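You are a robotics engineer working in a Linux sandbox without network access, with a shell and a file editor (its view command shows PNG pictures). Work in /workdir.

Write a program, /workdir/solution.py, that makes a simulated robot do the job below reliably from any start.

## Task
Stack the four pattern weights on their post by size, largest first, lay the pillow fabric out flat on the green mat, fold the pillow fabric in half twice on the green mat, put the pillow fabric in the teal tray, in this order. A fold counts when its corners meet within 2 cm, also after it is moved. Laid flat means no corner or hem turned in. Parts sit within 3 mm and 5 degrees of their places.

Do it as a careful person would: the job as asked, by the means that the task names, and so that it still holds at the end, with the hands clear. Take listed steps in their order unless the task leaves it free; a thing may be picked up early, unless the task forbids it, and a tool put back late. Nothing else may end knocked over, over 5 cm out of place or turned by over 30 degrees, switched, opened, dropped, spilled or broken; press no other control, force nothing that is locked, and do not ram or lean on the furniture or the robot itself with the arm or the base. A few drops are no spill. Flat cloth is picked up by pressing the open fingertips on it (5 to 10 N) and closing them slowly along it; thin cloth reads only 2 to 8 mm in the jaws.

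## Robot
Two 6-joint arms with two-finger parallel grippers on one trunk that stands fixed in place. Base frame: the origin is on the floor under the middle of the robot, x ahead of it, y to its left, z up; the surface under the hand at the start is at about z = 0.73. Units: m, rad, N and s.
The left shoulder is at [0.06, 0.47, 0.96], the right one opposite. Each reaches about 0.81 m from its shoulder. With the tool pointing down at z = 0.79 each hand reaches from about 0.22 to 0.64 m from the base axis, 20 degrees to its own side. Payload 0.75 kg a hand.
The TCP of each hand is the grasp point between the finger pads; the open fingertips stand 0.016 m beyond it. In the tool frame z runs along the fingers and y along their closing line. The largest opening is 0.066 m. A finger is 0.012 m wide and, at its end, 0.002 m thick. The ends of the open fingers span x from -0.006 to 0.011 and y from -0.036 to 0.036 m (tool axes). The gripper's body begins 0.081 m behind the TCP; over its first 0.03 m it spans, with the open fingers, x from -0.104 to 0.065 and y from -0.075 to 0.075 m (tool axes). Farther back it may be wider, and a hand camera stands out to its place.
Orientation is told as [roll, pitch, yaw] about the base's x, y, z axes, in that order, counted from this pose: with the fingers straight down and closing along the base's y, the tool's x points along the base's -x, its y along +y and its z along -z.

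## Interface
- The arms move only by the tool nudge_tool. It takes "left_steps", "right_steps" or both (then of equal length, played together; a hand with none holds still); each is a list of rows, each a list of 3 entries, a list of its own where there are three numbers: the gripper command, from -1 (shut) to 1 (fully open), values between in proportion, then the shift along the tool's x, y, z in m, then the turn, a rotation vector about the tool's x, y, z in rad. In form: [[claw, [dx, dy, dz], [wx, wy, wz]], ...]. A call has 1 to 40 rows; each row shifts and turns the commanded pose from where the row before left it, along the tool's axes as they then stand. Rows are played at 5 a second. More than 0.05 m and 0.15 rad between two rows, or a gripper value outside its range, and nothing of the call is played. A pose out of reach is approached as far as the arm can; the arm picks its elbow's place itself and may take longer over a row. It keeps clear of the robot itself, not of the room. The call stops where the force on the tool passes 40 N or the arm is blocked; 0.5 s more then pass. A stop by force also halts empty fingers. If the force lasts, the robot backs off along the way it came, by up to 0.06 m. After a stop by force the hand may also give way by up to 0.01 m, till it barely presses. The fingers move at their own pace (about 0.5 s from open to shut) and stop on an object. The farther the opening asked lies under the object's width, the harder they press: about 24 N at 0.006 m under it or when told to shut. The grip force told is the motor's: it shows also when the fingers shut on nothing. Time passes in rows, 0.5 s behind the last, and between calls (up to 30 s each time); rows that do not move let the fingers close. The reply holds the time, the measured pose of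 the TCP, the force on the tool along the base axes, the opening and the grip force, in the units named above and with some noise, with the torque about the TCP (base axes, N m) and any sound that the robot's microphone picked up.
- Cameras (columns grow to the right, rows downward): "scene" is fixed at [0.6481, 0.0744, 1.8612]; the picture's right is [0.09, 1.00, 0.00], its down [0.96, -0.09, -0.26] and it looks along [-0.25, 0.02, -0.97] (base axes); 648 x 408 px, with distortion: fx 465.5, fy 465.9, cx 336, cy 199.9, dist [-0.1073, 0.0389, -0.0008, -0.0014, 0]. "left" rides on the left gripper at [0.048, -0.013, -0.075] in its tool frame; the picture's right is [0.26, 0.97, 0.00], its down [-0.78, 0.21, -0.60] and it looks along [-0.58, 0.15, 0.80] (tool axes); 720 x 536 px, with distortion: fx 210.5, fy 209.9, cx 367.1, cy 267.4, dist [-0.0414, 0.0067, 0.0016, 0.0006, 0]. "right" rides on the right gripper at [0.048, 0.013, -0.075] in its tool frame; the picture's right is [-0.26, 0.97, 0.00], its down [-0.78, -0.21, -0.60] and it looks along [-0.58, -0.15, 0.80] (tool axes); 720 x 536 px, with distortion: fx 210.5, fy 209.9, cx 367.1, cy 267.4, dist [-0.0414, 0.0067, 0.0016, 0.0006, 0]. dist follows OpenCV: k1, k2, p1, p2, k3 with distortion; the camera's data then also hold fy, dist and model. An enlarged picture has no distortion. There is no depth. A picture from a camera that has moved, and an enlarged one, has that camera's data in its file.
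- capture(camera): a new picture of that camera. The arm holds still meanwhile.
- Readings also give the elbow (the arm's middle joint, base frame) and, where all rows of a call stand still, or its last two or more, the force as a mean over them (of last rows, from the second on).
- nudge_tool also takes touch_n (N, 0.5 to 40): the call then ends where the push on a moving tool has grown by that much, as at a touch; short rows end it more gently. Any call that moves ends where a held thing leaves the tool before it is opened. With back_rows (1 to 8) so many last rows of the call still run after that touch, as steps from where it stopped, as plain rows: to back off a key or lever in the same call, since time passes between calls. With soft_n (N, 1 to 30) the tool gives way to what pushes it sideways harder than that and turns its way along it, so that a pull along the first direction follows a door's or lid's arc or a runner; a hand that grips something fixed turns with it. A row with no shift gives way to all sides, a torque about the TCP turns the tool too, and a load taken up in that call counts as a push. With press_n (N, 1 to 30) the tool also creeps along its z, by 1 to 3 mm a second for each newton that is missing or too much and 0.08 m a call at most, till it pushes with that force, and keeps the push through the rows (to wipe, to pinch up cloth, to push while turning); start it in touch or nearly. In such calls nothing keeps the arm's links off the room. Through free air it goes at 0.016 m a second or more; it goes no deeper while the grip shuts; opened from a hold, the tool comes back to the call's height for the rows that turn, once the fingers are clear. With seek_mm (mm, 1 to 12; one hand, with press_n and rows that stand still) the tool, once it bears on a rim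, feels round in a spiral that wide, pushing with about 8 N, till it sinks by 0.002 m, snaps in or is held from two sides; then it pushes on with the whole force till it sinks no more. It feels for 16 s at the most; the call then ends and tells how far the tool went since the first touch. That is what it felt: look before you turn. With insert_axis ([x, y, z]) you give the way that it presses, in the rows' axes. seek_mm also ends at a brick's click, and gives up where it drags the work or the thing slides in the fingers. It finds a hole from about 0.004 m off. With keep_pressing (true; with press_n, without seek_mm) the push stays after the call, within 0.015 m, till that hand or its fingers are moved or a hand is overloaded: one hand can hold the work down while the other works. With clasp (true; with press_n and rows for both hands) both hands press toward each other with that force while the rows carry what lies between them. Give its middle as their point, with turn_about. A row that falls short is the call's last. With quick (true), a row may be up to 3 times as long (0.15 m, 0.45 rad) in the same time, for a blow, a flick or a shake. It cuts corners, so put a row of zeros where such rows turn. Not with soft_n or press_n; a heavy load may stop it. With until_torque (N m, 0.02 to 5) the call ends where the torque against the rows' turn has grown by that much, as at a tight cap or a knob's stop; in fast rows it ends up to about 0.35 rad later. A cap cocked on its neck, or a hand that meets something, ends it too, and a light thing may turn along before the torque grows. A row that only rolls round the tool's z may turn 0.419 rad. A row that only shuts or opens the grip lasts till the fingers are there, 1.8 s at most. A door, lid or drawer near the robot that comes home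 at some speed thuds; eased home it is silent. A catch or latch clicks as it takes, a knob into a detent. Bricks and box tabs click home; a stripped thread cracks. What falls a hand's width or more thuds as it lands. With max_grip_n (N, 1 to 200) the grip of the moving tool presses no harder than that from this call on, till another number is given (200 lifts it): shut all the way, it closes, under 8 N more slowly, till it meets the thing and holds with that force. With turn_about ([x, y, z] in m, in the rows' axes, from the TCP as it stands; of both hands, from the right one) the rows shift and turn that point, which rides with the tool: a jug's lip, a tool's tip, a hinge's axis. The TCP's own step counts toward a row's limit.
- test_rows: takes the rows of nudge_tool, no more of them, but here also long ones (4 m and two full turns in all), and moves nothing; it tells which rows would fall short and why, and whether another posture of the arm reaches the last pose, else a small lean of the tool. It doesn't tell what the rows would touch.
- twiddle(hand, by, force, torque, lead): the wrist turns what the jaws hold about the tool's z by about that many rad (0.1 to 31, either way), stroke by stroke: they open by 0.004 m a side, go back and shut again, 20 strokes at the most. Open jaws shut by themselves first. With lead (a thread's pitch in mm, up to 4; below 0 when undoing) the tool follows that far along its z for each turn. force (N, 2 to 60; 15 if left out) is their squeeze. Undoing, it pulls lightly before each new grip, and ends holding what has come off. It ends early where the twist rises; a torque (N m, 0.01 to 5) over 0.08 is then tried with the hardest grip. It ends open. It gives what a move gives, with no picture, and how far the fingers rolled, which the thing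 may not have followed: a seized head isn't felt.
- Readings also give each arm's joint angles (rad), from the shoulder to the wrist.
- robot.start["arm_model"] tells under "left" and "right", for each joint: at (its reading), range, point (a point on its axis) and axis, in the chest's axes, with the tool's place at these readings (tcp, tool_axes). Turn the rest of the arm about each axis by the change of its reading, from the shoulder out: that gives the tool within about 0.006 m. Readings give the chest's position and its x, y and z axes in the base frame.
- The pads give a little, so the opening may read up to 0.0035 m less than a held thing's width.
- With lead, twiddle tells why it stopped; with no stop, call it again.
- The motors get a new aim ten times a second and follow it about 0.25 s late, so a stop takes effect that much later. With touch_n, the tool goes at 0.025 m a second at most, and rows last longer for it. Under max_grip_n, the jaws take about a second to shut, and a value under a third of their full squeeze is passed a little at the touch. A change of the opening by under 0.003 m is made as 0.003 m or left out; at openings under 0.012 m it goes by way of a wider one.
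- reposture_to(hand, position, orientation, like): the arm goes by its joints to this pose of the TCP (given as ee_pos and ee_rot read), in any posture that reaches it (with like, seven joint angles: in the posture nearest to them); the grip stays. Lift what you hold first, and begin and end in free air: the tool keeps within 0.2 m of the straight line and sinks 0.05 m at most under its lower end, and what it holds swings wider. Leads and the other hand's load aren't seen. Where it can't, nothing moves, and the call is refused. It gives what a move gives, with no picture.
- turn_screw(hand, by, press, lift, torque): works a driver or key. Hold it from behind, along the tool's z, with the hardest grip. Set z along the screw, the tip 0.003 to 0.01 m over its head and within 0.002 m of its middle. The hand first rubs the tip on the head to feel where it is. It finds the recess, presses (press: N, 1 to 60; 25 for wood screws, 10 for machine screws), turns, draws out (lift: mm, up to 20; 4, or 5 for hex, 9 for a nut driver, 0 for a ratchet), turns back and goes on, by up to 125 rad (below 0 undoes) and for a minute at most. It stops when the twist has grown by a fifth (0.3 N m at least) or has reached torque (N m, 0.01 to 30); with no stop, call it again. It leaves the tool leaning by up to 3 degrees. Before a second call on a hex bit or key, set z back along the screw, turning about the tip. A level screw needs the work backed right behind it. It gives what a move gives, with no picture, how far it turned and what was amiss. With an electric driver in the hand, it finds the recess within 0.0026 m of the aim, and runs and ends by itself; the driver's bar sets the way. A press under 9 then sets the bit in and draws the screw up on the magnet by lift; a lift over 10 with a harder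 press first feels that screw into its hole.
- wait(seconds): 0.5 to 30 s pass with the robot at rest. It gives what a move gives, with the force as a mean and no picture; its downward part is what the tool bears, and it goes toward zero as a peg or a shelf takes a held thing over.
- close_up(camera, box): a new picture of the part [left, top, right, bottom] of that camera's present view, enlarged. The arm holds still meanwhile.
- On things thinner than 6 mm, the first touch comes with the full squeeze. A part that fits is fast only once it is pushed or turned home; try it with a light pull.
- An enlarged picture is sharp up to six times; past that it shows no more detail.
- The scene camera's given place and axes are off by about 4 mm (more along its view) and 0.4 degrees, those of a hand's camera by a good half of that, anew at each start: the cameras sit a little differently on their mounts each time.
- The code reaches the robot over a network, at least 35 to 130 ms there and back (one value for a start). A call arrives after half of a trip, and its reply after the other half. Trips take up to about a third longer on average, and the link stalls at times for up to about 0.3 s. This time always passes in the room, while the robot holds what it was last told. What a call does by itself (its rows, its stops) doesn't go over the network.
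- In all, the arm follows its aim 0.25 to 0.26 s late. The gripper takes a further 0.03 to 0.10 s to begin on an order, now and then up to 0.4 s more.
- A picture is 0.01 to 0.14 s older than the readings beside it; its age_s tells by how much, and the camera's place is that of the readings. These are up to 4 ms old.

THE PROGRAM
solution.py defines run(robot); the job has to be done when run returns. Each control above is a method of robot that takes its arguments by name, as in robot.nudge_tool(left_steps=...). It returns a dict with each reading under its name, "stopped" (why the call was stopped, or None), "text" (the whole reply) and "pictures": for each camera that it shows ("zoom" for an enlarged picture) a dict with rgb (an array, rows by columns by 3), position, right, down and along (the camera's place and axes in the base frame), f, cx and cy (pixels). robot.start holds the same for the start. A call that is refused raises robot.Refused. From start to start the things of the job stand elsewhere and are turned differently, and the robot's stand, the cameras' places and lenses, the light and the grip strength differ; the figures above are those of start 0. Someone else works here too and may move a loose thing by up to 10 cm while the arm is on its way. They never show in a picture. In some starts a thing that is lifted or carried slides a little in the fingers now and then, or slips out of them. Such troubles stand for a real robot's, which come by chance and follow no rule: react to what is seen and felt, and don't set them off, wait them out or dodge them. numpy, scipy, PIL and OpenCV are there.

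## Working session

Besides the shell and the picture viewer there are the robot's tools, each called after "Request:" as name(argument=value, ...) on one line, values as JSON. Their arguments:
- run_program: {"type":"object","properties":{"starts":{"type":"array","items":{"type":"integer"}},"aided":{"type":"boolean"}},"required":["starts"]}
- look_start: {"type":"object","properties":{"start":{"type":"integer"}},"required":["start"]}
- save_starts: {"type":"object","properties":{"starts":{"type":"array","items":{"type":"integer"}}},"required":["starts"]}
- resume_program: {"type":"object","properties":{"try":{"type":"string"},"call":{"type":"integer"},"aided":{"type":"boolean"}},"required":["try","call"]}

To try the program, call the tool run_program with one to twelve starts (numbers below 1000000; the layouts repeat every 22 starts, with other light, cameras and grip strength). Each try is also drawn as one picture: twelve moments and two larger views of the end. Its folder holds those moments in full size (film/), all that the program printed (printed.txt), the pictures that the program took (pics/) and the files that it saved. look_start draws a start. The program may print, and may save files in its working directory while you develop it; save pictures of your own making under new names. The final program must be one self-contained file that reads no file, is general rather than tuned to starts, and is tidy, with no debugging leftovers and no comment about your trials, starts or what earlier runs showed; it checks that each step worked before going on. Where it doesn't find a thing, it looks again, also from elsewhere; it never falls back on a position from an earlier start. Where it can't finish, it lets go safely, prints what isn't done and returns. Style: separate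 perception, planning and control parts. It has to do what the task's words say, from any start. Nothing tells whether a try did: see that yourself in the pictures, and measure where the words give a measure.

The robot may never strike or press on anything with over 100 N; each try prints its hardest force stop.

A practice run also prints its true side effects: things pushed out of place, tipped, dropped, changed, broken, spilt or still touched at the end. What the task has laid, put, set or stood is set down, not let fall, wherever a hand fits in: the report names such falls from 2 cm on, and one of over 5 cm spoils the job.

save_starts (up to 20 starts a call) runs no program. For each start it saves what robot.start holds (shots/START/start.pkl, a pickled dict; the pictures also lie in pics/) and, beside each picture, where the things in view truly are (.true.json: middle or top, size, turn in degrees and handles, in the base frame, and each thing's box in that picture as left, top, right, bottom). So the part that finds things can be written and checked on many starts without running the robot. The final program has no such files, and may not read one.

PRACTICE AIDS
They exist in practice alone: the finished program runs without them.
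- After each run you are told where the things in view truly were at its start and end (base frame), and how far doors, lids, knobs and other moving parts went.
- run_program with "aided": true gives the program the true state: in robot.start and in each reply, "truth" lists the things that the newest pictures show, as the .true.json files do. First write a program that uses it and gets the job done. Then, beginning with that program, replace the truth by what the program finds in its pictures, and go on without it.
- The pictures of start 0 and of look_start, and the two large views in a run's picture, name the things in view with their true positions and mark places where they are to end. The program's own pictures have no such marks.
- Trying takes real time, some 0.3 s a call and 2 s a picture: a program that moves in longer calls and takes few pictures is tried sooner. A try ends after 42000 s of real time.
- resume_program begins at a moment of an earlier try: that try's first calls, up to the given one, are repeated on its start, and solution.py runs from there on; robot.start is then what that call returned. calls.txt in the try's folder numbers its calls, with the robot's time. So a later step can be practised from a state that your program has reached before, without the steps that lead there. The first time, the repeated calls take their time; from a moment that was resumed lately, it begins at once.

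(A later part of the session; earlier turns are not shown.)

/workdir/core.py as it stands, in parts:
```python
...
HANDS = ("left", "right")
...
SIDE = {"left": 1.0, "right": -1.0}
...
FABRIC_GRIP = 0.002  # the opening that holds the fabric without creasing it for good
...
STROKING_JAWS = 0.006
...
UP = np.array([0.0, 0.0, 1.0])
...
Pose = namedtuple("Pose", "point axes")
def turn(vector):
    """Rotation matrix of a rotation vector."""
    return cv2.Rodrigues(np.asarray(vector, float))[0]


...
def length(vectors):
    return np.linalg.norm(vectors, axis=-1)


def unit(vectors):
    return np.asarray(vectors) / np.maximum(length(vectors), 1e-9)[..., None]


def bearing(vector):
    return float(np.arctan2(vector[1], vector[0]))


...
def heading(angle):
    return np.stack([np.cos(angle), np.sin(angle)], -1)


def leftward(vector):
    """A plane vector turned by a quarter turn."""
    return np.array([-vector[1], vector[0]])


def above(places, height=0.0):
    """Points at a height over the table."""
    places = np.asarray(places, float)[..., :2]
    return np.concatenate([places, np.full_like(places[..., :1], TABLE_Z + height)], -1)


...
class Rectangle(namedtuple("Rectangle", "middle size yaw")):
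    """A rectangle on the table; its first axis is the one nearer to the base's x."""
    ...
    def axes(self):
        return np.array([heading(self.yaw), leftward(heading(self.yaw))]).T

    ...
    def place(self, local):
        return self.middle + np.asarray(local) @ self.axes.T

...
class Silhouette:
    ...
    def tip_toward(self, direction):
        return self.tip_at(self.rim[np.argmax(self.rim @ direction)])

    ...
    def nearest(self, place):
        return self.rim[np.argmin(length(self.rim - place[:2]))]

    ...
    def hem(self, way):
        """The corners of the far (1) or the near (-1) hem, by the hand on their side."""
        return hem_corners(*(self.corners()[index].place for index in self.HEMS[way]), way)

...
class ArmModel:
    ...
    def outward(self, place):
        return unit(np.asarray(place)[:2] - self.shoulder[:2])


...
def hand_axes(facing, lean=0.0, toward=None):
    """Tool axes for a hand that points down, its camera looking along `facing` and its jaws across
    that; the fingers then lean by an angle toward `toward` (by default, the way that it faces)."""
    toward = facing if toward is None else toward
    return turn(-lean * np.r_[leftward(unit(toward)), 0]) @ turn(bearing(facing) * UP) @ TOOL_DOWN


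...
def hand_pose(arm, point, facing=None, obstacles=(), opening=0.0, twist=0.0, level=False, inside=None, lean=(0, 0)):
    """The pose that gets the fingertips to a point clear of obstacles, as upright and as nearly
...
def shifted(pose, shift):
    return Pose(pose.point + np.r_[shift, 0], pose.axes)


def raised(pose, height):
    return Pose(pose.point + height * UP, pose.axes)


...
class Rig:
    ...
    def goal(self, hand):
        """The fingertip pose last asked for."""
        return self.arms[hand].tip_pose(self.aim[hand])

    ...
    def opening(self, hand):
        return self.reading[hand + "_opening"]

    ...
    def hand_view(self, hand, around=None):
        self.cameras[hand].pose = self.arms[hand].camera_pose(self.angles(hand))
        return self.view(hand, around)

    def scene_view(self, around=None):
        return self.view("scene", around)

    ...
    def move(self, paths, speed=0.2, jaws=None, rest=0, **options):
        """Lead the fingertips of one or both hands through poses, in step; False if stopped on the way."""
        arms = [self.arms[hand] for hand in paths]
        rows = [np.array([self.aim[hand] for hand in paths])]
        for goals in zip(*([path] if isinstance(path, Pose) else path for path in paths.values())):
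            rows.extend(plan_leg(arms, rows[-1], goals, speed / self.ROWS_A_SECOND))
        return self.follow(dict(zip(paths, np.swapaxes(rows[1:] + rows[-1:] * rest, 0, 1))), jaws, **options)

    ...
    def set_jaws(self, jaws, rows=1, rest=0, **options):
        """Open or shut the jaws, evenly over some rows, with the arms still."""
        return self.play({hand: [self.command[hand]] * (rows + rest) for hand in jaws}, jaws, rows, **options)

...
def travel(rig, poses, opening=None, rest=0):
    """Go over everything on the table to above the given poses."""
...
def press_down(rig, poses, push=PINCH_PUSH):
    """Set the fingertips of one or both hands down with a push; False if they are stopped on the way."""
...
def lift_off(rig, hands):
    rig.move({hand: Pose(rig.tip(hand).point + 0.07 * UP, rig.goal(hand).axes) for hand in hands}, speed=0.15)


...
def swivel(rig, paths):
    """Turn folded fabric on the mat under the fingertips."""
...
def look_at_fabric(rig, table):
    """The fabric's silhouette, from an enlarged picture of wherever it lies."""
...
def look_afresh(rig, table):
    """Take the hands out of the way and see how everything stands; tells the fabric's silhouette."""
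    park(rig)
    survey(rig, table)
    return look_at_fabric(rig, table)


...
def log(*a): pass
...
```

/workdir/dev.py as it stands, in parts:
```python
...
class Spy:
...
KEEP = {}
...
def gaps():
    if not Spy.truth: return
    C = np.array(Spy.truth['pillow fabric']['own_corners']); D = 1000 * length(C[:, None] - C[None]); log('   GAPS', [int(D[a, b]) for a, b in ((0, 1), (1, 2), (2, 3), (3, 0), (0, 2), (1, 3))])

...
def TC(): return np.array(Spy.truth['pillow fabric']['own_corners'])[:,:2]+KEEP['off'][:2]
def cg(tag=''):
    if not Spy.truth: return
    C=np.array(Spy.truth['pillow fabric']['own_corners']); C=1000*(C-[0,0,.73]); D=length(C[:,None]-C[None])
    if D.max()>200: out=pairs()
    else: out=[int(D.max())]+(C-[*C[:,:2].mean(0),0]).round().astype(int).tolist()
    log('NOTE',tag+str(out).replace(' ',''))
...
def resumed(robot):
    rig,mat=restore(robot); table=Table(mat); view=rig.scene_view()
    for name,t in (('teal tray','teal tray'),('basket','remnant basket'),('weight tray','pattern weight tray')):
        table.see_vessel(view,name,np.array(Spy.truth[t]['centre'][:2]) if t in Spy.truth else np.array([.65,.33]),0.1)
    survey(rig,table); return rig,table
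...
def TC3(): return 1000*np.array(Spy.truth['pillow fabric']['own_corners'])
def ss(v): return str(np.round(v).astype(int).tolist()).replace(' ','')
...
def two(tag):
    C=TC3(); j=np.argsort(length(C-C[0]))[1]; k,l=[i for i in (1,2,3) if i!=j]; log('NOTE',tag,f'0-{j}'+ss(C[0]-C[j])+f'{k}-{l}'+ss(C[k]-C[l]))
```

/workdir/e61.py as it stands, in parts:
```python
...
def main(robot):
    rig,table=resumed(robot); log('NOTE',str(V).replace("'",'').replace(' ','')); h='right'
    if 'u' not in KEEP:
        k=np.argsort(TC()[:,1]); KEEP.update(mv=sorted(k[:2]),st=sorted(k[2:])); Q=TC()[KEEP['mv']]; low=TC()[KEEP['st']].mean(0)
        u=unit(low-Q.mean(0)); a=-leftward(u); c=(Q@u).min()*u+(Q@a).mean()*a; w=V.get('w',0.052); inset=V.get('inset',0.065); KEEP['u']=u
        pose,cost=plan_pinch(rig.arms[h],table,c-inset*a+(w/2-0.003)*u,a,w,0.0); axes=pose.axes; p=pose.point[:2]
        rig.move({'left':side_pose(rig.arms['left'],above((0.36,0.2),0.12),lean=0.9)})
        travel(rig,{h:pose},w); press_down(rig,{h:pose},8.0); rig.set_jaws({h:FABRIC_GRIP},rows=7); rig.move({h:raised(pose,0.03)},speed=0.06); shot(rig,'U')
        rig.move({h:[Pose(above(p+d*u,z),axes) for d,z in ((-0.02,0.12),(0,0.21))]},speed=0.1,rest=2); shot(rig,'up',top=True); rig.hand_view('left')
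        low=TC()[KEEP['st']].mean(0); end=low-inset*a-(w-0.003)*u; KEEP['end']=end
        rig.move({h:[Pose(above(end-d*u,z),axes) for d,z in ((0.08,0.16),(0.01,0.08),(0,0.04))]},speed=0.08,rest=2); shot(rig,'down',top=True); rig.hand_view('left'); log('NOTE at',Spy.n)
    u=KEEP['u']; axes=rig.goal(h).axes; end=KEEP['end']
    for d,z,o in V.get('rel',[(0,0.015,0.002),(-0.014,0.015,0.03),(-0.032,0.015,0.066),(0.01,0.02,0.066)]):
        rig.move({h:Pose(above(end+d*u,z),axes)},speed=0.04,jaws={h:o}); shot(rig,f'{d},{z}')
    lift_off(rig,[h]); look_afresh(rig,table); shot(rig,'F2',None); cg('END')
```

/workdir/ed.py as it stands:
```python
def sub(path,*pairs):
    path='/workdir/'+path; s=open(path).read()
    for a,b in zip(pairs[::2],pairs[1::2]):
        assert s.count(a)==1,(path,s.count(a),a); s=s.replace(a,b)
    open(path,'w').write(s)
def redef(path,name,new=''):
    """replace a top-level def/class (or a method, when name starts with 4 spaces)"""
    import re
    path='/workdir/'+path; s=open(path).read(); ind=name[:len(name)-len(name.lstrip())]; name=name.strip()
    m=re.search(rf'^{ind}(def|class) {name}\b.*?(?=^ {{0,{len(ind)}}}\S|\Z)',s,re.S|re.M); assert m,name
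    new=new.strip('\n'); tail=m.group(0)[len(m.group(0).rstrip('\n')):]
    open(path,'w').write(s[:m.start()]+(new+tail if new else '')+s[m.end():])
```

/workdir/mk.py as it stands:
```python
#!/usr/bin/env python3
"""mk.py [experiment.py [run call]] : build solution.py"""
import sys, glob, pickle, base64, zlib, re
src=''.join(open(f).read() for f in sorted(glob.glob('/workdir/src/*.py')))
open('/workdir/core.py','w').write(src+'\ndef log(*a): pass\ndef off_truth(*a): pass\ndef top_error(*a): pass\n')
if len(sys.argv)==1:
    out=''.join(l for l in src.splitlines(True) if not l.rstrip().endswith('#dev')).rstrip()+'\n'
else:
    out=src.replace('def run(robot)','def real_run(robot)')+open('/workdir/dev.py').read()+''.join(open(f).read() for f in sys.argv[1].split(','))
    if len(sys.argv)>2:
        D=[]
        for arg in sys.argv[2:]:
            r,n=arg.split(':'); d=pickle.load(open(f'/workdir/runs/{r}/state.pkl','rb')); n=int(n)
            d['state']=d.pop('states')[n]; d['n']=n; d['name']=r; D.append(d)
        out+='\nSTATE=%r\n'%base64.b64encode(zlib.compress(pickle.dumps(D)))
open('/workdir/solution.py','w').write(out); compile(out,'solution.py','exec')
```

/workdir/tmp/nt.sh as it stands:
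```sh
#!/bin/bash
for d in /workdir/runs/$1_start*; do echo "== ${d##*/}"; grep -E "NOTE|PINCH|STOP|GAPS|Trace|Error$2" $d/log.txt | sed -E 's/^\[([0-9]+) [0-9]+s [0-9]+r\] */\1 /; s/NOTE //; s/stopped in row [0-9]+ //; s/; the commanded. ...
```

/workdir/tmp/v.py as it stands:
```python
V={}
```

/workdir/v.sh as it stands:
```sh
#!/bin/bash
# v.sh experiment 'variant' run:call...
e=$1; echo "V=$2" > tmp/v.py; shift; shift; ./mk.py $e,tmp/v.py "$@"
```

```bash
cd /workdir; cat > e63.py <<'EOF'
def shot(rig,tag,hs='',top=False):
    for h in HANDS:
        if h[0] in hs and V.get('pics',1): rig.hand_view(h)
    if top: rig.scene_view(above(np.array([[.27,-.2],[.6,.2]])))
    C=TC3(); log('NOTE',tag,*[ss(C[a]-C[b]) for a,b in KEEP['rel']],'o%.1f,%.1f'%tuple(1000*rig.opening(h) for h in HANDS))
def fold_over(rig,table,seen,n):
    Q=dict(w=0.052,out=0.006,tilt=0.04,lean=(0.1,0.5)[n],inset=((0.012,0.012),(0.018,0.014))[n],push=8.,follow=1,back=(0.03,0.0)[n],top=(0.14,0.19)[n],short=0.05,z=0.025,plough=0.07,zp=0.02); Q.update(V.get('F%d'%(n+1),{}))
    if KEEP.get('stage')!=n:
        C=seen.hem(-1); a=unit(C['left'].place-C['right'].place); u=-leftward(a); w=Q['w']; lean=Q['lean']; I=dict(zip(HANDS,Q['inset'])); T=TC()
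        near=lambda p,k=1: np.argsort(length(T-p))[:k]
        if n==0: KEEP['rel']=[(near(C[h].place)[0],near(seen.hem(1)[h].place)[0]) for h in HANDS]
        else:
            k=np.argsort(T[:,0]); z=TC3()[:,2]; mv=sorted(k[:2],key=lambda i:z[i]); st=sorted(k[2:],key=lambda i:z[i]); KEEP['rel']=[(st[1],st[0]),(mv[1],st[0]),(mv[0],st[0])]
        G={}; AX={h:hand_axes(-SIDE[h]*a,lean) for h in HANDS}
        for h in HANDS:
            edge=seen.nearest(C[h].place-SIDE[h]*(I[h]+0.004)*a-0.005*u); edge=edge+((C[h].place-edge)@a-SIDE[h]*I[h])*a
            G[h]=Pose(above(edge+(w/2-Q['out'])*u,0.002+0.001*n+0.004*np.sin(lean)),turn(-Q['tilt']*np.r_[a,0])@AX[h])
        travel(rig,G,w); press_down(rig,G,Q['push']); shot(rig,'set','lr')
        rig.move({h:shifted(rig.goal(h),Q['follow']*w/2*u) for h in HANDS},speed=0.016,jaws=dict.fromkeys(HANDS,FABRIC_GRIP)); P0={h:G[h].point[:2]+Q['follow']*w/2*u for h in HANDS}
        rig.move({h:Pose(above(P0[h]+0.012*u,0.03),AX[h]) for h in HANDS},speed=0.06,rest=1); shot(rig,'U','lr')
        if V.get('stop')==n+0.5: return
        mid=(P0['left']+P0['right'])/2; R={h:0.99*(P0[h]-mid) for h in HANDS}
        rig.move({h:Pose(above(mid+R[h]+Q['back']*u,Q['top']),AX[h]) for h in HANDS},speed=0.1,rest=2); lower=look_at_fabric(rig,table)
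        F={h:lower.tip_toward(u+SIDE[h]*a).place for h in HANDS}; a2=unit(F['left']-F['right']); u2=-leftward(a2); S=turn((bearing(a2)-bearing(a))*UP); R={h:S[:2,:2]@R[h] for h in HANDS}
        end=np.mean([F[h]-SIDE[h]*I[h]*a2-R[h] for h in (HANDS if n==0 else ['right'])],axis=0)-Q['short']*u2; shot(rig,'up')
        rig.move({h:[Pose(above(end+R[h]-d*u2,z),S@AX[h]) for d,z in ((0.06,0.75*Q['top']),(0.005,0.07),(0,0.04))] for h in HANDS},speed=0.08,rest=1); shot(rig,'down','lr')
        KEEP.update(stage=n,u=u2,end={h:end+R[h] for h in HANDS}); log('NOTE at',Spy.n)
    u=KEEP['u']; end=KEEP['end']; z=Q['z']
    for d,z,o,pic in Q.get('rel',[(0,z,0.002,''),(-0.032,z,0.066,'lr'),(Q['plough']-0.032,Q['zp'],0.066,'lr')]):
        rig.move({h:Pose(above(end[h]+d*u,z),rig.goal(h).axes) for h in HANDS},speed=0.04,jaws=dict.fromkeys(HANDS,o)); shot(rig,'%d,%d'%(1000*d,1000*z),pic)
    lift_off(rig,HANDS); seen=look_afresh(rig,table); shot(rig,'F%d'%(n+1)); KEEP['stage']=n+0.5; log('NOTE at',Spy.n)
    return seen
def main(robot):
    rig,table=resumed(robot); log('NOTE',str(V).replace("'",'').replace(' ','')); seen=None
    if KEEP.get('stage',-1)<=0:
        if 'stage' not in KEEP: seen=look_at_fabric(rig,table); gaps()
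        seen=fold_over(rig,table,seen,0)
        if V.get('stop',9)<=1: return
    if KEEP['stage']==0.5:
        lying=(seen or look_at_fabric(rig,table)).box; paths={h:[] for h in HANDS}
        for share,h in product(np.linspace(0,1,12),HANDS):
            stage=Rectangle((1-share)*lying.middle+share*np.array([0.485,0.0]),None,(1-share)*lying.yaw-share*V.get('turn',1.6)); place=stage.place((0.0,SIDE[h]*(0.14+0.003*share)))
            pose,_=hand_pose(rig.arms[h],above(place,0.002),heading(stage.yaw+0.75-0.75*SIDE[h]),table.obstacles,STROKING_JAWS,lean=0.3*rig.arms[h].outward(place)); paths[h].append(raised(pose,0.005*length(pose.axes[2,:2])))
        swivel(rig,paths); seen=look_afresh(rig,table); two('SW'); KEEP['stage']=0.7; log('NOTE at',Spy.n)
    fold_over(rig,table,seen or (KEEP['stage']<1 and look_at_fabric(rig,table)),1); cg('END')
EOF
./v.sh e63.py '{"stop":1}' 069_start7:134
```

```text
(no output)
```

Request:
resume_program(try="069_start7", call=134, aided=true)

```text
start 7: the program ran to its end; ended at 218 s after 31 calls; force stops 0; side effects: none; picture: runs/109_start7/film.png
truly, at the start (base frame, m): weight post middle [0.573, -0.366, 0.772], turned 131.0 degrees; large pattern weight middle [0.403, -0.447, 0.744], turned -94.0 degrees; medium pattern weight middle [0.324, -0.37, 0.744], turned 111.0 degrees; small pattern weight middle [0.325, -0.443, 0.744], turned 1.0 degrees; tiny pattern weight middle [0.408, -0.371, 0.744], turned -94.0 degrees; pillow fabric middle [0.65, 0.318, 0.753], its own corners [[0.746, 0.395, 0.745], [0.574, 0.422, 0.739], [0.54, 0.251, 0.739], [0.741, 0.222, 0.747]], 27% lying open; green mat top [0.475, -0.025, 0.73], turned 90.0 degrees; fabric tray top [0.394, 0.366, 0.734],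 turned -94.0 degrees; pattern weight tray middle [0.358, -0.414, 0.736], turned -94.0 degrees; teal tray middle [0.394, 0.366, 0.75], turned -94.0 degrees; remnant basket middle [0.65, 0.315, 0.76], turned -100.0 degrees
truly, at the end (base frame, m): weight post middle [0.573, -0.366, 0.772], turned 131.0 degrees; large pattern weight middle [0.403, -0.447, 0.744], turned -94.0 degrees; medium pattern weight middle [0.324, -0.37, 0.744], turned 111.0 degrees; small pattern weight middle [0.325, -0.443, 0.744], turned 1.0 degrees; tiny pattern weight middle [0.408, -0.371, 0.744], turned -94.0 degrees; pillow fabric middle [0.48, -0.061, 0.733], its own corners [[0.549, -0.28, 0.751], [0.546, 0.151, 0.745], [0.556, 0.149, 0.731], [0.549, -0.279, 0.732]], 50% lying open; green mat top [0.475, -0.025, 0.73], turned 90.0 degrees; fabric tray top [0.394, 0.366, 0.734], turned -94.0 degrees; pattern weight tray middle [0.358, -0.414, 0.736], turned -94.0 degrees; teal tray middle [0.394, 0.366, 0.75], turned -94.0 degrees
```

```bash
cd /workdir; bash tmp/nt.sh 109; R=0.25 python3 tmp/hv.py 109 5 7:139-230
```

```text
== 109_start7
136 {stop:1}|138 GAPS [430, 312, 435, 308, 535, 529]|143 set [-312,-4,0] [-308,1,1] o52.4,51.9|147 U [-248,-13,27] [-251,0,30] o2.5,2.5|150 up [-212,-7,135] [-210,-1,137] o2.5,2.5|153 down [-55,-4,37] [-50,2,35] o2.3,2.5|153 at 153|154 0,25 [-54,-3,21] [-50,1,20] o2.5,2.5|157 -32,25 [-64,-3,2] [-64,4,0] o65.9,65.9|160 38,20 [-10,2,14] [0,-1,19] o65.9,65.9|165 F1 [-10,2,14] [0,-1,19] o65.9,65.9|165 at 165|
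```

View /workdir/tmp/a.png

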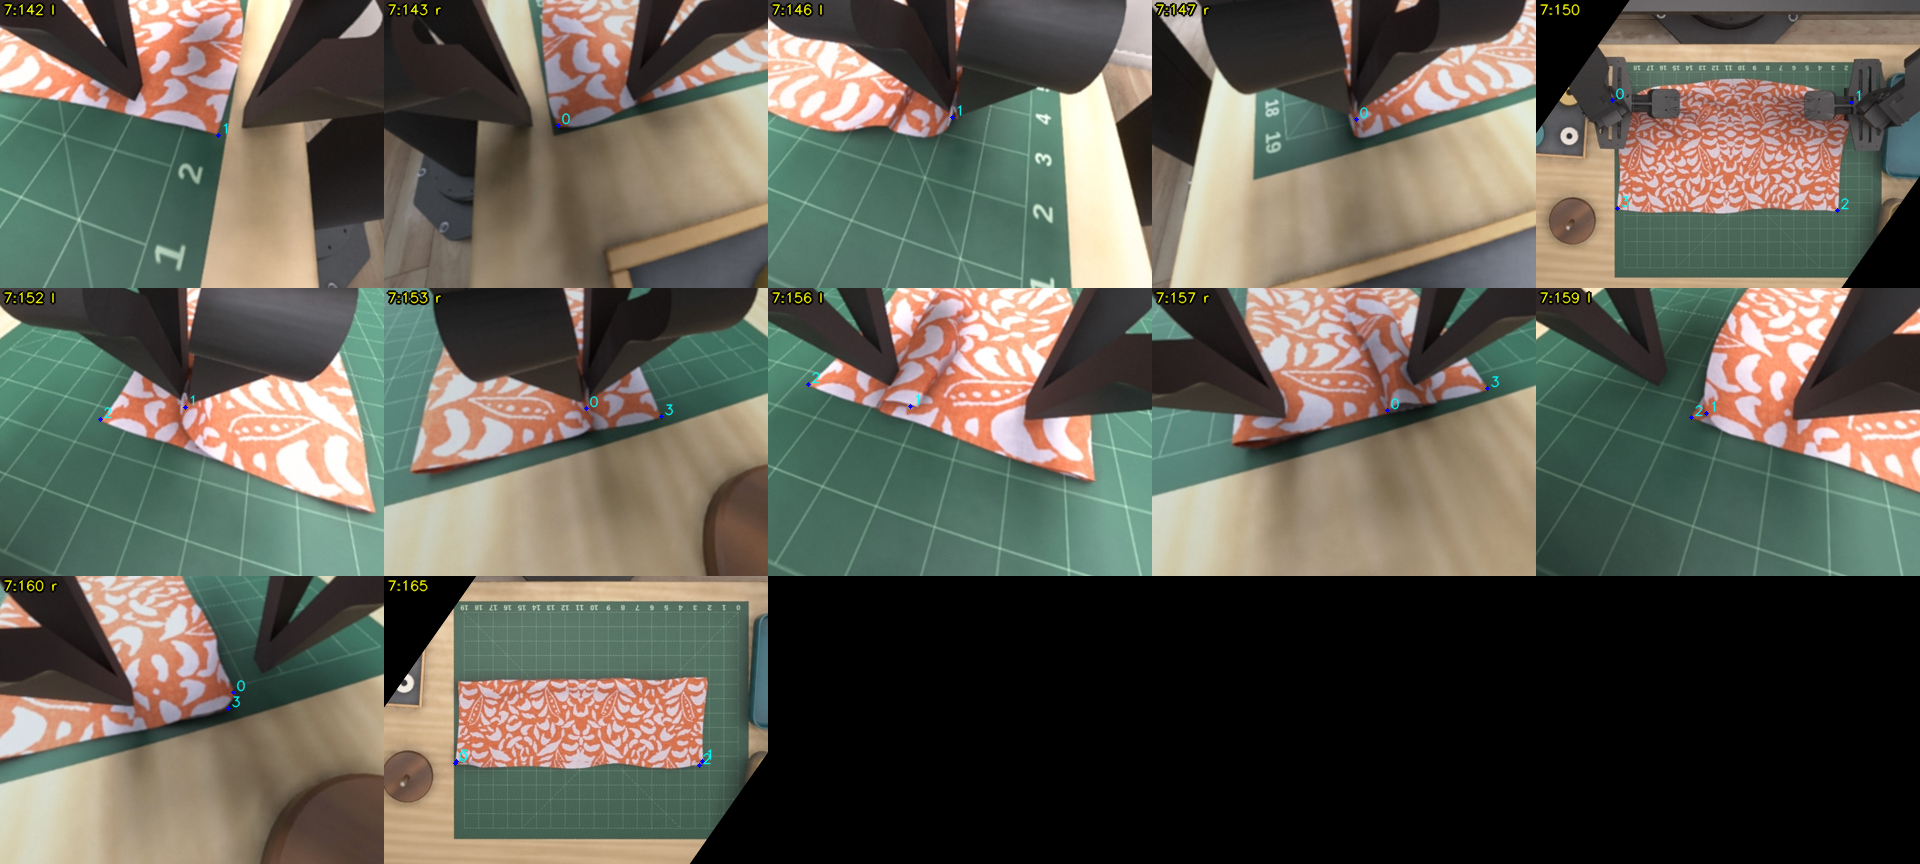

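```bash
cd /workdir; cat > e64.py <<'EOF'
def main(robot):
    rig,table=resumed(robot); u=KEEP['u']; end=KEEP['end']; AX={h:rig.goal(h).axes for h in HANDS}
    def at(d,z): return {h:Pose(above(end[h]+d*u,z),AX[h]) for h in HANDS}
    rig.move(at(0,0.05),jaws=dict.fromkeys(HANDS,0.006)); rig.move(at(-0.02,0.012)); shot(rig,'0','lr')
    for d,push in ((0.026,10.),(0.04,10.)):
        rig.move(at(d,0.03)); press_down(rig,at(d,0.003),push); rig.set_jaws(dict.fromkeys(HANDS,0.006),rows=10); shot(rig,'p%g'%d,'r'); rig.move(at(d,0.04)); shot(rig,'u','r')
    rig.move(at(0.0,0.03)); press_down(rig,at(0.0,0.003),3.0); rig.move({h:shifted(rig.goal(h),0.06*u) for h in HANDS},speed=0.03); rig.move(at(0.07,0.02)); shot(rig,'stroke','lr')
EOF
echo 'V={}' > tmp/v.py; ./mk.py e63.py,e64.py,tmp/v.py 109_start7:160
```

```text
(no output)
```

Request:
resume_program(try="109_start7", call=160, aided=true)

```text
start 7: the program ran to its end; ended at 239 s after 28 calls; force stops 0; side effects: none; picture: runs/110_start7/film.png
truly, at the start (base frame, m): weight post middle [0.573, -0.366, 0.772], turned 131.0 degrees; large pattern weight middle [0.403, -0.447, 0.744], turned -94.0 degrees; medium pattern weight middle [0.324, -0.37, 0.744], turned 111.0 degrees; small pattern weight middle [0.325, -0.443, 0.744], turned 1.0 degrees; tiny pattern weight middle [0.408, -0.371, 0.744], turned -94.0 degrees; pillow fabric middle [0.65, 0.318, 0.753], its own corners [[0.746, 0.395, 0.745], [0.574, 0.422, 0.739], [0.54, 0.251, 0.739], [0.741, 0.222, 0.747]], 27% lying open; green mat top [0.475, -0.025, 0.73], turned 90.0 degrees; fabric tray top [0.394, 0.366, 0.734], turned -94.0 degrees; pattern weight tray middle [0.358, -0.414, 0.736], turned -94.0 degrees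; teal tray middle [0.394, 0.366, 0.75], turned -94.0 degrees; remnant basket middle [0.65, 0.315, 0.76], turned -100.0 degrees
truly, at the end (base frame, m): weight post middle [0.573, -0.366, 0.772], turned 131.0 degrees; large pattern weight middle [0.403, -0.447, 0.744], turned -94.0 degrees; medium pattern weight middle [0.324, -0.37, 0.744], turned 111.0 degrees; pillow fabric middle [0.534, -0.063, 0.733], its own corners [[0.615, -0.282, 0.74], [0.604, 0.147, 0.743], [0.612, 0.145, 0.731], [0.606, -0.279, 0.731]], 50% lying open; green mat top [0.475, -0.025, 0.73], turned 90.0 degrees; remnant basket middle [0.65, 0.315, 0.76], turned -100.0 degrees; pattern weight tray middle [0.358, -0.414, 0.736], turned -94.0 degrees; teal tray middle [0.394, 0.366, 0.75], turned -94.0 degrees
```

```bash
cd /workdir; bash tmp/nt.sh 110; R=0.25 python3 tmp/hv.py 110 4 7:163-230
```

```text
== 110_start7
166 0 [-10,1,14] [1,-1,19] o5.9,5.7|171 p0.026 [-7,3,11] [6,-3,11] o5.9,5.5|173 u [-10,1,14] [5,-3,14] o5.9,5.7|179 p0.04 [-3,4,2] [10,-3,1] o5.9,5.7|181 u [-9,1,13] [9,-3,9] o5.9,5.7|188 stroke [-8,2,12] [9,-3,9] o5.9,5.7|
```

View /workdir/tmp/a.png

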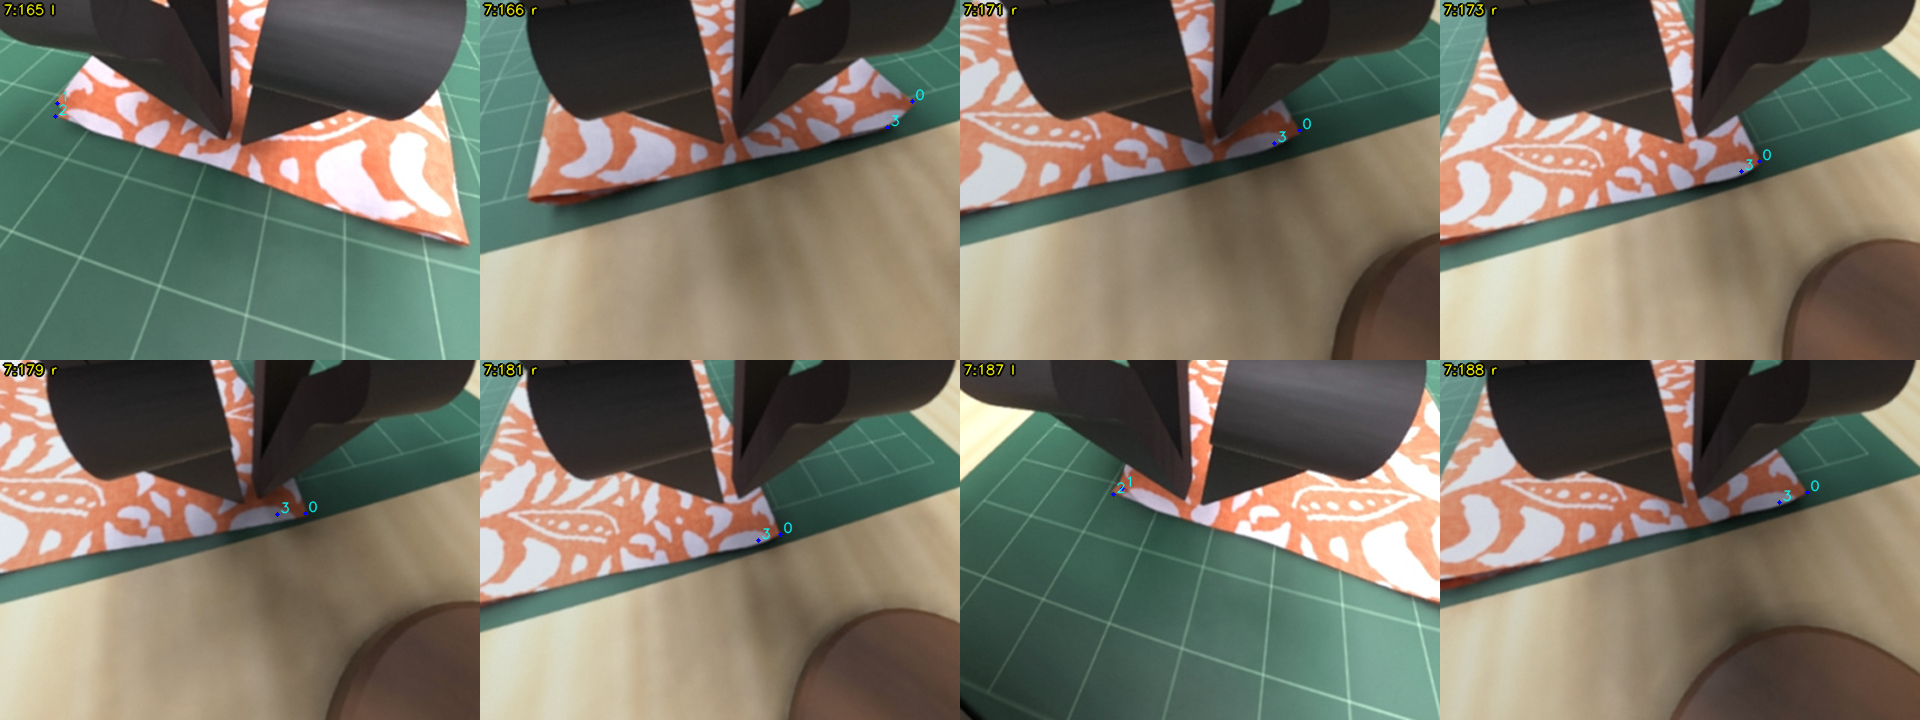

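```bash
cd /workdir; python3 - <<'EOF'
from ed import *
sub('e63.py',"jaws=dict.fromkeys(HANDS,FABRIC_GRIP)); P0","jaws=dict(zip(HANDS,Q.get('grip',(0.002,0.002))))); P0",
"Q.get('rel',[(0,z,0.002,''),","Q.get('rel',[(0,z,0,''),",
"speed=0.04,jaws=dict.fromkeys(HANDS,o)); shot","speed=0.04,jaws=dict.fromkeys(HANDS,o) if o else None); shot",
"'o%.1f,%.1f'%tuple(1000*rig.opening(h) for h in HANDS))","'o%.1f,%.1f'%tuple(1000*rig.opening(h) for h in HANDS),*(['g%.1f,%.1f'%tuple(rig.reading[h+'_gripper_force'] for h in HANDS)] if tag in ('U','up') else []))")
EOF
./v.sh e63.py '{"stop":1,"pics":0,"F1":{"grip":(0.0024,0.003)}}' 069_start7:134
```

```text
(no output)
```

Request:
resume_program(try="069_start7", call=134, aided=true)

```text
start 7: the program ran to its end; ended at 217 s after 22 calls; force stops 0; side effects: none; picture: runs/111_start7/film.png
truly, at the start (base frame, m): weight post middle [0.573, -0.366, 0.772], turned 131.0 degrees; large pattern weight middle [0.403, -0.447, 0.744], turned -94.0 degrees; medium pattern weight middle [0.324, -0.37, 0.744], turned 111.0 degrees; small pattern weight middle [0.325, -0.443, 0.744], turned 1.0 degrees; tiny pattern weight middle [0.408, -0.371, 0.744], turned -94.0 degrees; pillow fabric middle [0.65, 0.318, 0.753], its own corners [[0.746, 0.395, 0.745], [0.574, 0.422, 0.739], [0.54, 0.251, 0.739], [0.741, 0.222, 0.747]], 27% lying open; green mat top [0.475, -0.025, 0.73], turned 90.0 degrees; fabric tray top [0.394, 0.366, 0.734], turned -94.0 degrees; pattern weight tray middle [0.358, -0.414, 0.736], turned -94.0 degrees; teal tray middle [0.394, 0.366, 0.75], turned -94.0 degrees; remnant basket middle [0.65, 0.315, 0.76], turned -100.0 degrees
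truly, at the end (base frame, m): weight post middle [0.573, -0.366, 0.772], turned 131.0 degrees; large pattern weight middle [0.403, -0.447, 0.744], turned -94.0 degrees; medium pattern weight middle [0.324, -0.37, 0.744], turned 111.0 degrees; small pattern weight middle [0.325, -0.443, 0.744], turned 1.0 degrees; tiny pattern weight middle [0.408, -0.371, 0.744], turned -94.0 degrees; pillow fabric middle [0.472, -0.055, 0.734], its own corners [[0.49, -0.275, 0.732], [0.494, 0.156, 0.735], [0.549, 0.158, 0.731], [0.549, -0.272, 0.732]], 49% lying open; green mat top [0.475, -0.025, 0.73], turned 90.0 degrees; fabric tray top [0.394, 0.366, 0.734], turned -94.0 degrees; teal tray middle [0.394, 0.366, 0.75], turned -94.0 degrees; pattern weight tray middle [0.358, -0.414, 0.736], turned -94.0 degrees
```

```bash
cd /workdir; bash tmp/nt.sh 111
```

```text
== 111_start7
136 {stop:1,pics:0,F1:{grip:(0.0024,0.003)}}|138 GAPS [430, 312, 435, 308, 535, 529]|142 set [-312,-4,0] [-308,1,1] o52.4,51.7|144 U [-241,-20,32] [-257,-11,29] o2.5,2.7 g1.5,1.0|147 up [-205,-16,140] [-212,-7,138] o2.5,2.7 g1.4,0.7|148 down [-54,-8,40] [-48,2,35] o2.5,2.7|148 at 148|149 0,25 [-53,-7,26] [-46,1,22] o2.5,2.7|150 -32,25 [-67,-5,2] [-61,-2,-1] o65.9,65.9|151 38,20 [-54,0,3] [-40,-4,7] o65.9,65.9|156 F1 [-55,-2,4] [-59,-3,0] o65.9,65.9|156 at 156|
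```

```bash
cd /workdir; python3 - <<'EOF'
from ed import *
sub('e61.py',"(w/2-0.003)*u,a,w,0.0); axes=pose.axes; p=pose.point[:2]","(w/2-0.006)*u,a,w,0.0); axes=pose.axes; p=pose.point[:2]+w/2*u; pose=Pose(pose.point+0.002*UP,turn(-0.06*np.r_[leftward(u),0])@axes)",
"rig.set_jaws({h:FABRIC_GRIP},rows=7); rig.move({h:raised(pose,0.03)},speed=0.06)","rig.move({h:shifted(rig.goal(h),w/2*u)},speed=0.016,jaws={h:FABRIC_GRIP}); rig.move({h:Pose(above(p,0.03),axes)},speed=0.06)",
"((-0.02,0.12),(0,0.21))","((-0.045,0.12),(-0.025,0.20))",
"(w-0.003)*u; KEEP","V.get('short',0.05)*u; KEEP",
"[(0,0.015,0.002),(-0.014,0.015,0.03),(-0.032,0.015,0.066),(0.01,0.02,0.066)]","[(0,0.028,0.002),(-0.014,0.028,0.03),(-0.032,0.028,0.066),(0.0,0.02,0.066),(0.04,0.016,0.066)]")
EOF
./v.sh e61.py '{"w":0.054}' 098_start7:156
```

```text
(no output)
```

Request:
resume_program(try="098_start7", call=156, aided=true)

```text
start 7: the program ran to its end; ended at 257 s after 36 calls; force stops 0; side effects: none; picture: runs/112_start7/film.png
truly, at the start (base frame, m): weight post middle [0.573, -0.366, 0.772], turned 131.0 degrees; large pattern weight middle [0.403, -0.447, 0.744], turned -94.0 degrees; medium pattern weight middle [0.324, -0.37, 0.744], turned 111.0 degrees; small pattern weight middle [0.325, -0.443, 0.744], turned 1.0 degrees; tiny pattern weight middle [0.408, -0.371, 0.744], turned -94.0 degrees; pillow fabric middle [0.65, 0.318, 0.753], its own corners [[0.746, 0.395, 0.745], [0.574, 0.422, 0.739], [0.54, 0.251, 0.739], [0.741, 0.222, 0.747]], 27% lying open; green mat top [0.475, -0.025, 0.73], turned 90.0 degrees; fabric tray top [0.394, 0.366, 0.734], turned -94.0 degrees; pattern weight tray middle [0.358, -0.414, 0.736], turned -94.0 degrees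; teal tray middle [0.394, 0.366, 0.75], turned -94.0 degrees; remnant basket middle [0.65, 0.315, 0.76], turned -100.0 degrees
truly, at the end (base frame, m): weight post middle [0.573, -0.366, 0.772], turned 131.0 degrees; large pattern weight middle [0.403, -0.447, 0.744], turned -94.0 degrees; medium pattern weight middle [0.324, -0.37, 0.744], turned 111.0 degrees; small pattern weight middle [0.325, -0.443, 0.744], turned 1.0 degrees; tiny pattern weight middle [0.408, -0.371, 0.744], turned -94.0 degrees; pillow fabric middle [0.409, 0.017, 0.737], its own corners [[0.482, 0.022, 0.733], [0.478, 0.11, 0.731], [0.482, 0.119, 0.733], [0.428, 0.092, 0.733]], 26% lying open; green mat top [0.475, -0.025, 0.73], turned 90.0 degrees; fabric tray top [0.394, 0.366, 0.734], turned -94.0 degrees; pattern weight tray middle [0.358, -0.414, 0.736], turned -94.0 degrees; teal tray middle [0.394, 0.366, 0.75], turned -94.0 degrees
```

```bash
cd /workdir; bash tmp/nt.sh 112; R=0.16 python3 tmp/hv.py 112 5 7:160-200
```

```text
== 112_start7
158 {w:0.054}|166 U mv [-14,-425,20] [17,19,27] st [465,219,1] [4,9,1] o2.5|169 up mv [-27,-329,194] [11,80,4] st [469,93,1] [4,9,1] o2.5|173 down mv [-12,-84,31] [-29,76,14] st [469,93,1] [4,9,1] o2.5|174 at 174|176 0,0.028 mv [-11,-84,29] [-27,78,14] st [469,93,1] [4,9,1] o2.5|178 -0.014,0.028 mv [2,-89,2] [-51,65,0] st [469,93,1] [4,9,1] o29.6|180 -0.032,0.028 mv [5,-87,2] [-55,68,3] st [469,93,1] [4,9,1] o65.9|182 0.0,0.02 mv [4,-87,2] [-55,72,0] st [469,93,1] [4,9,2] o65.9|184 0.04,0.016 mv [4,-87,2] [-54,70,0] st [470,119,1] [4,9,2] o65.9|186 STOP None|192 F2 mv [4,-88,2] [-54,70,0] st [470,119,1] [4,9,2] o65.9|192 END[97,[14,-64,3],[10,24,1],[14,33,3],[-40,6,3]]|
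```

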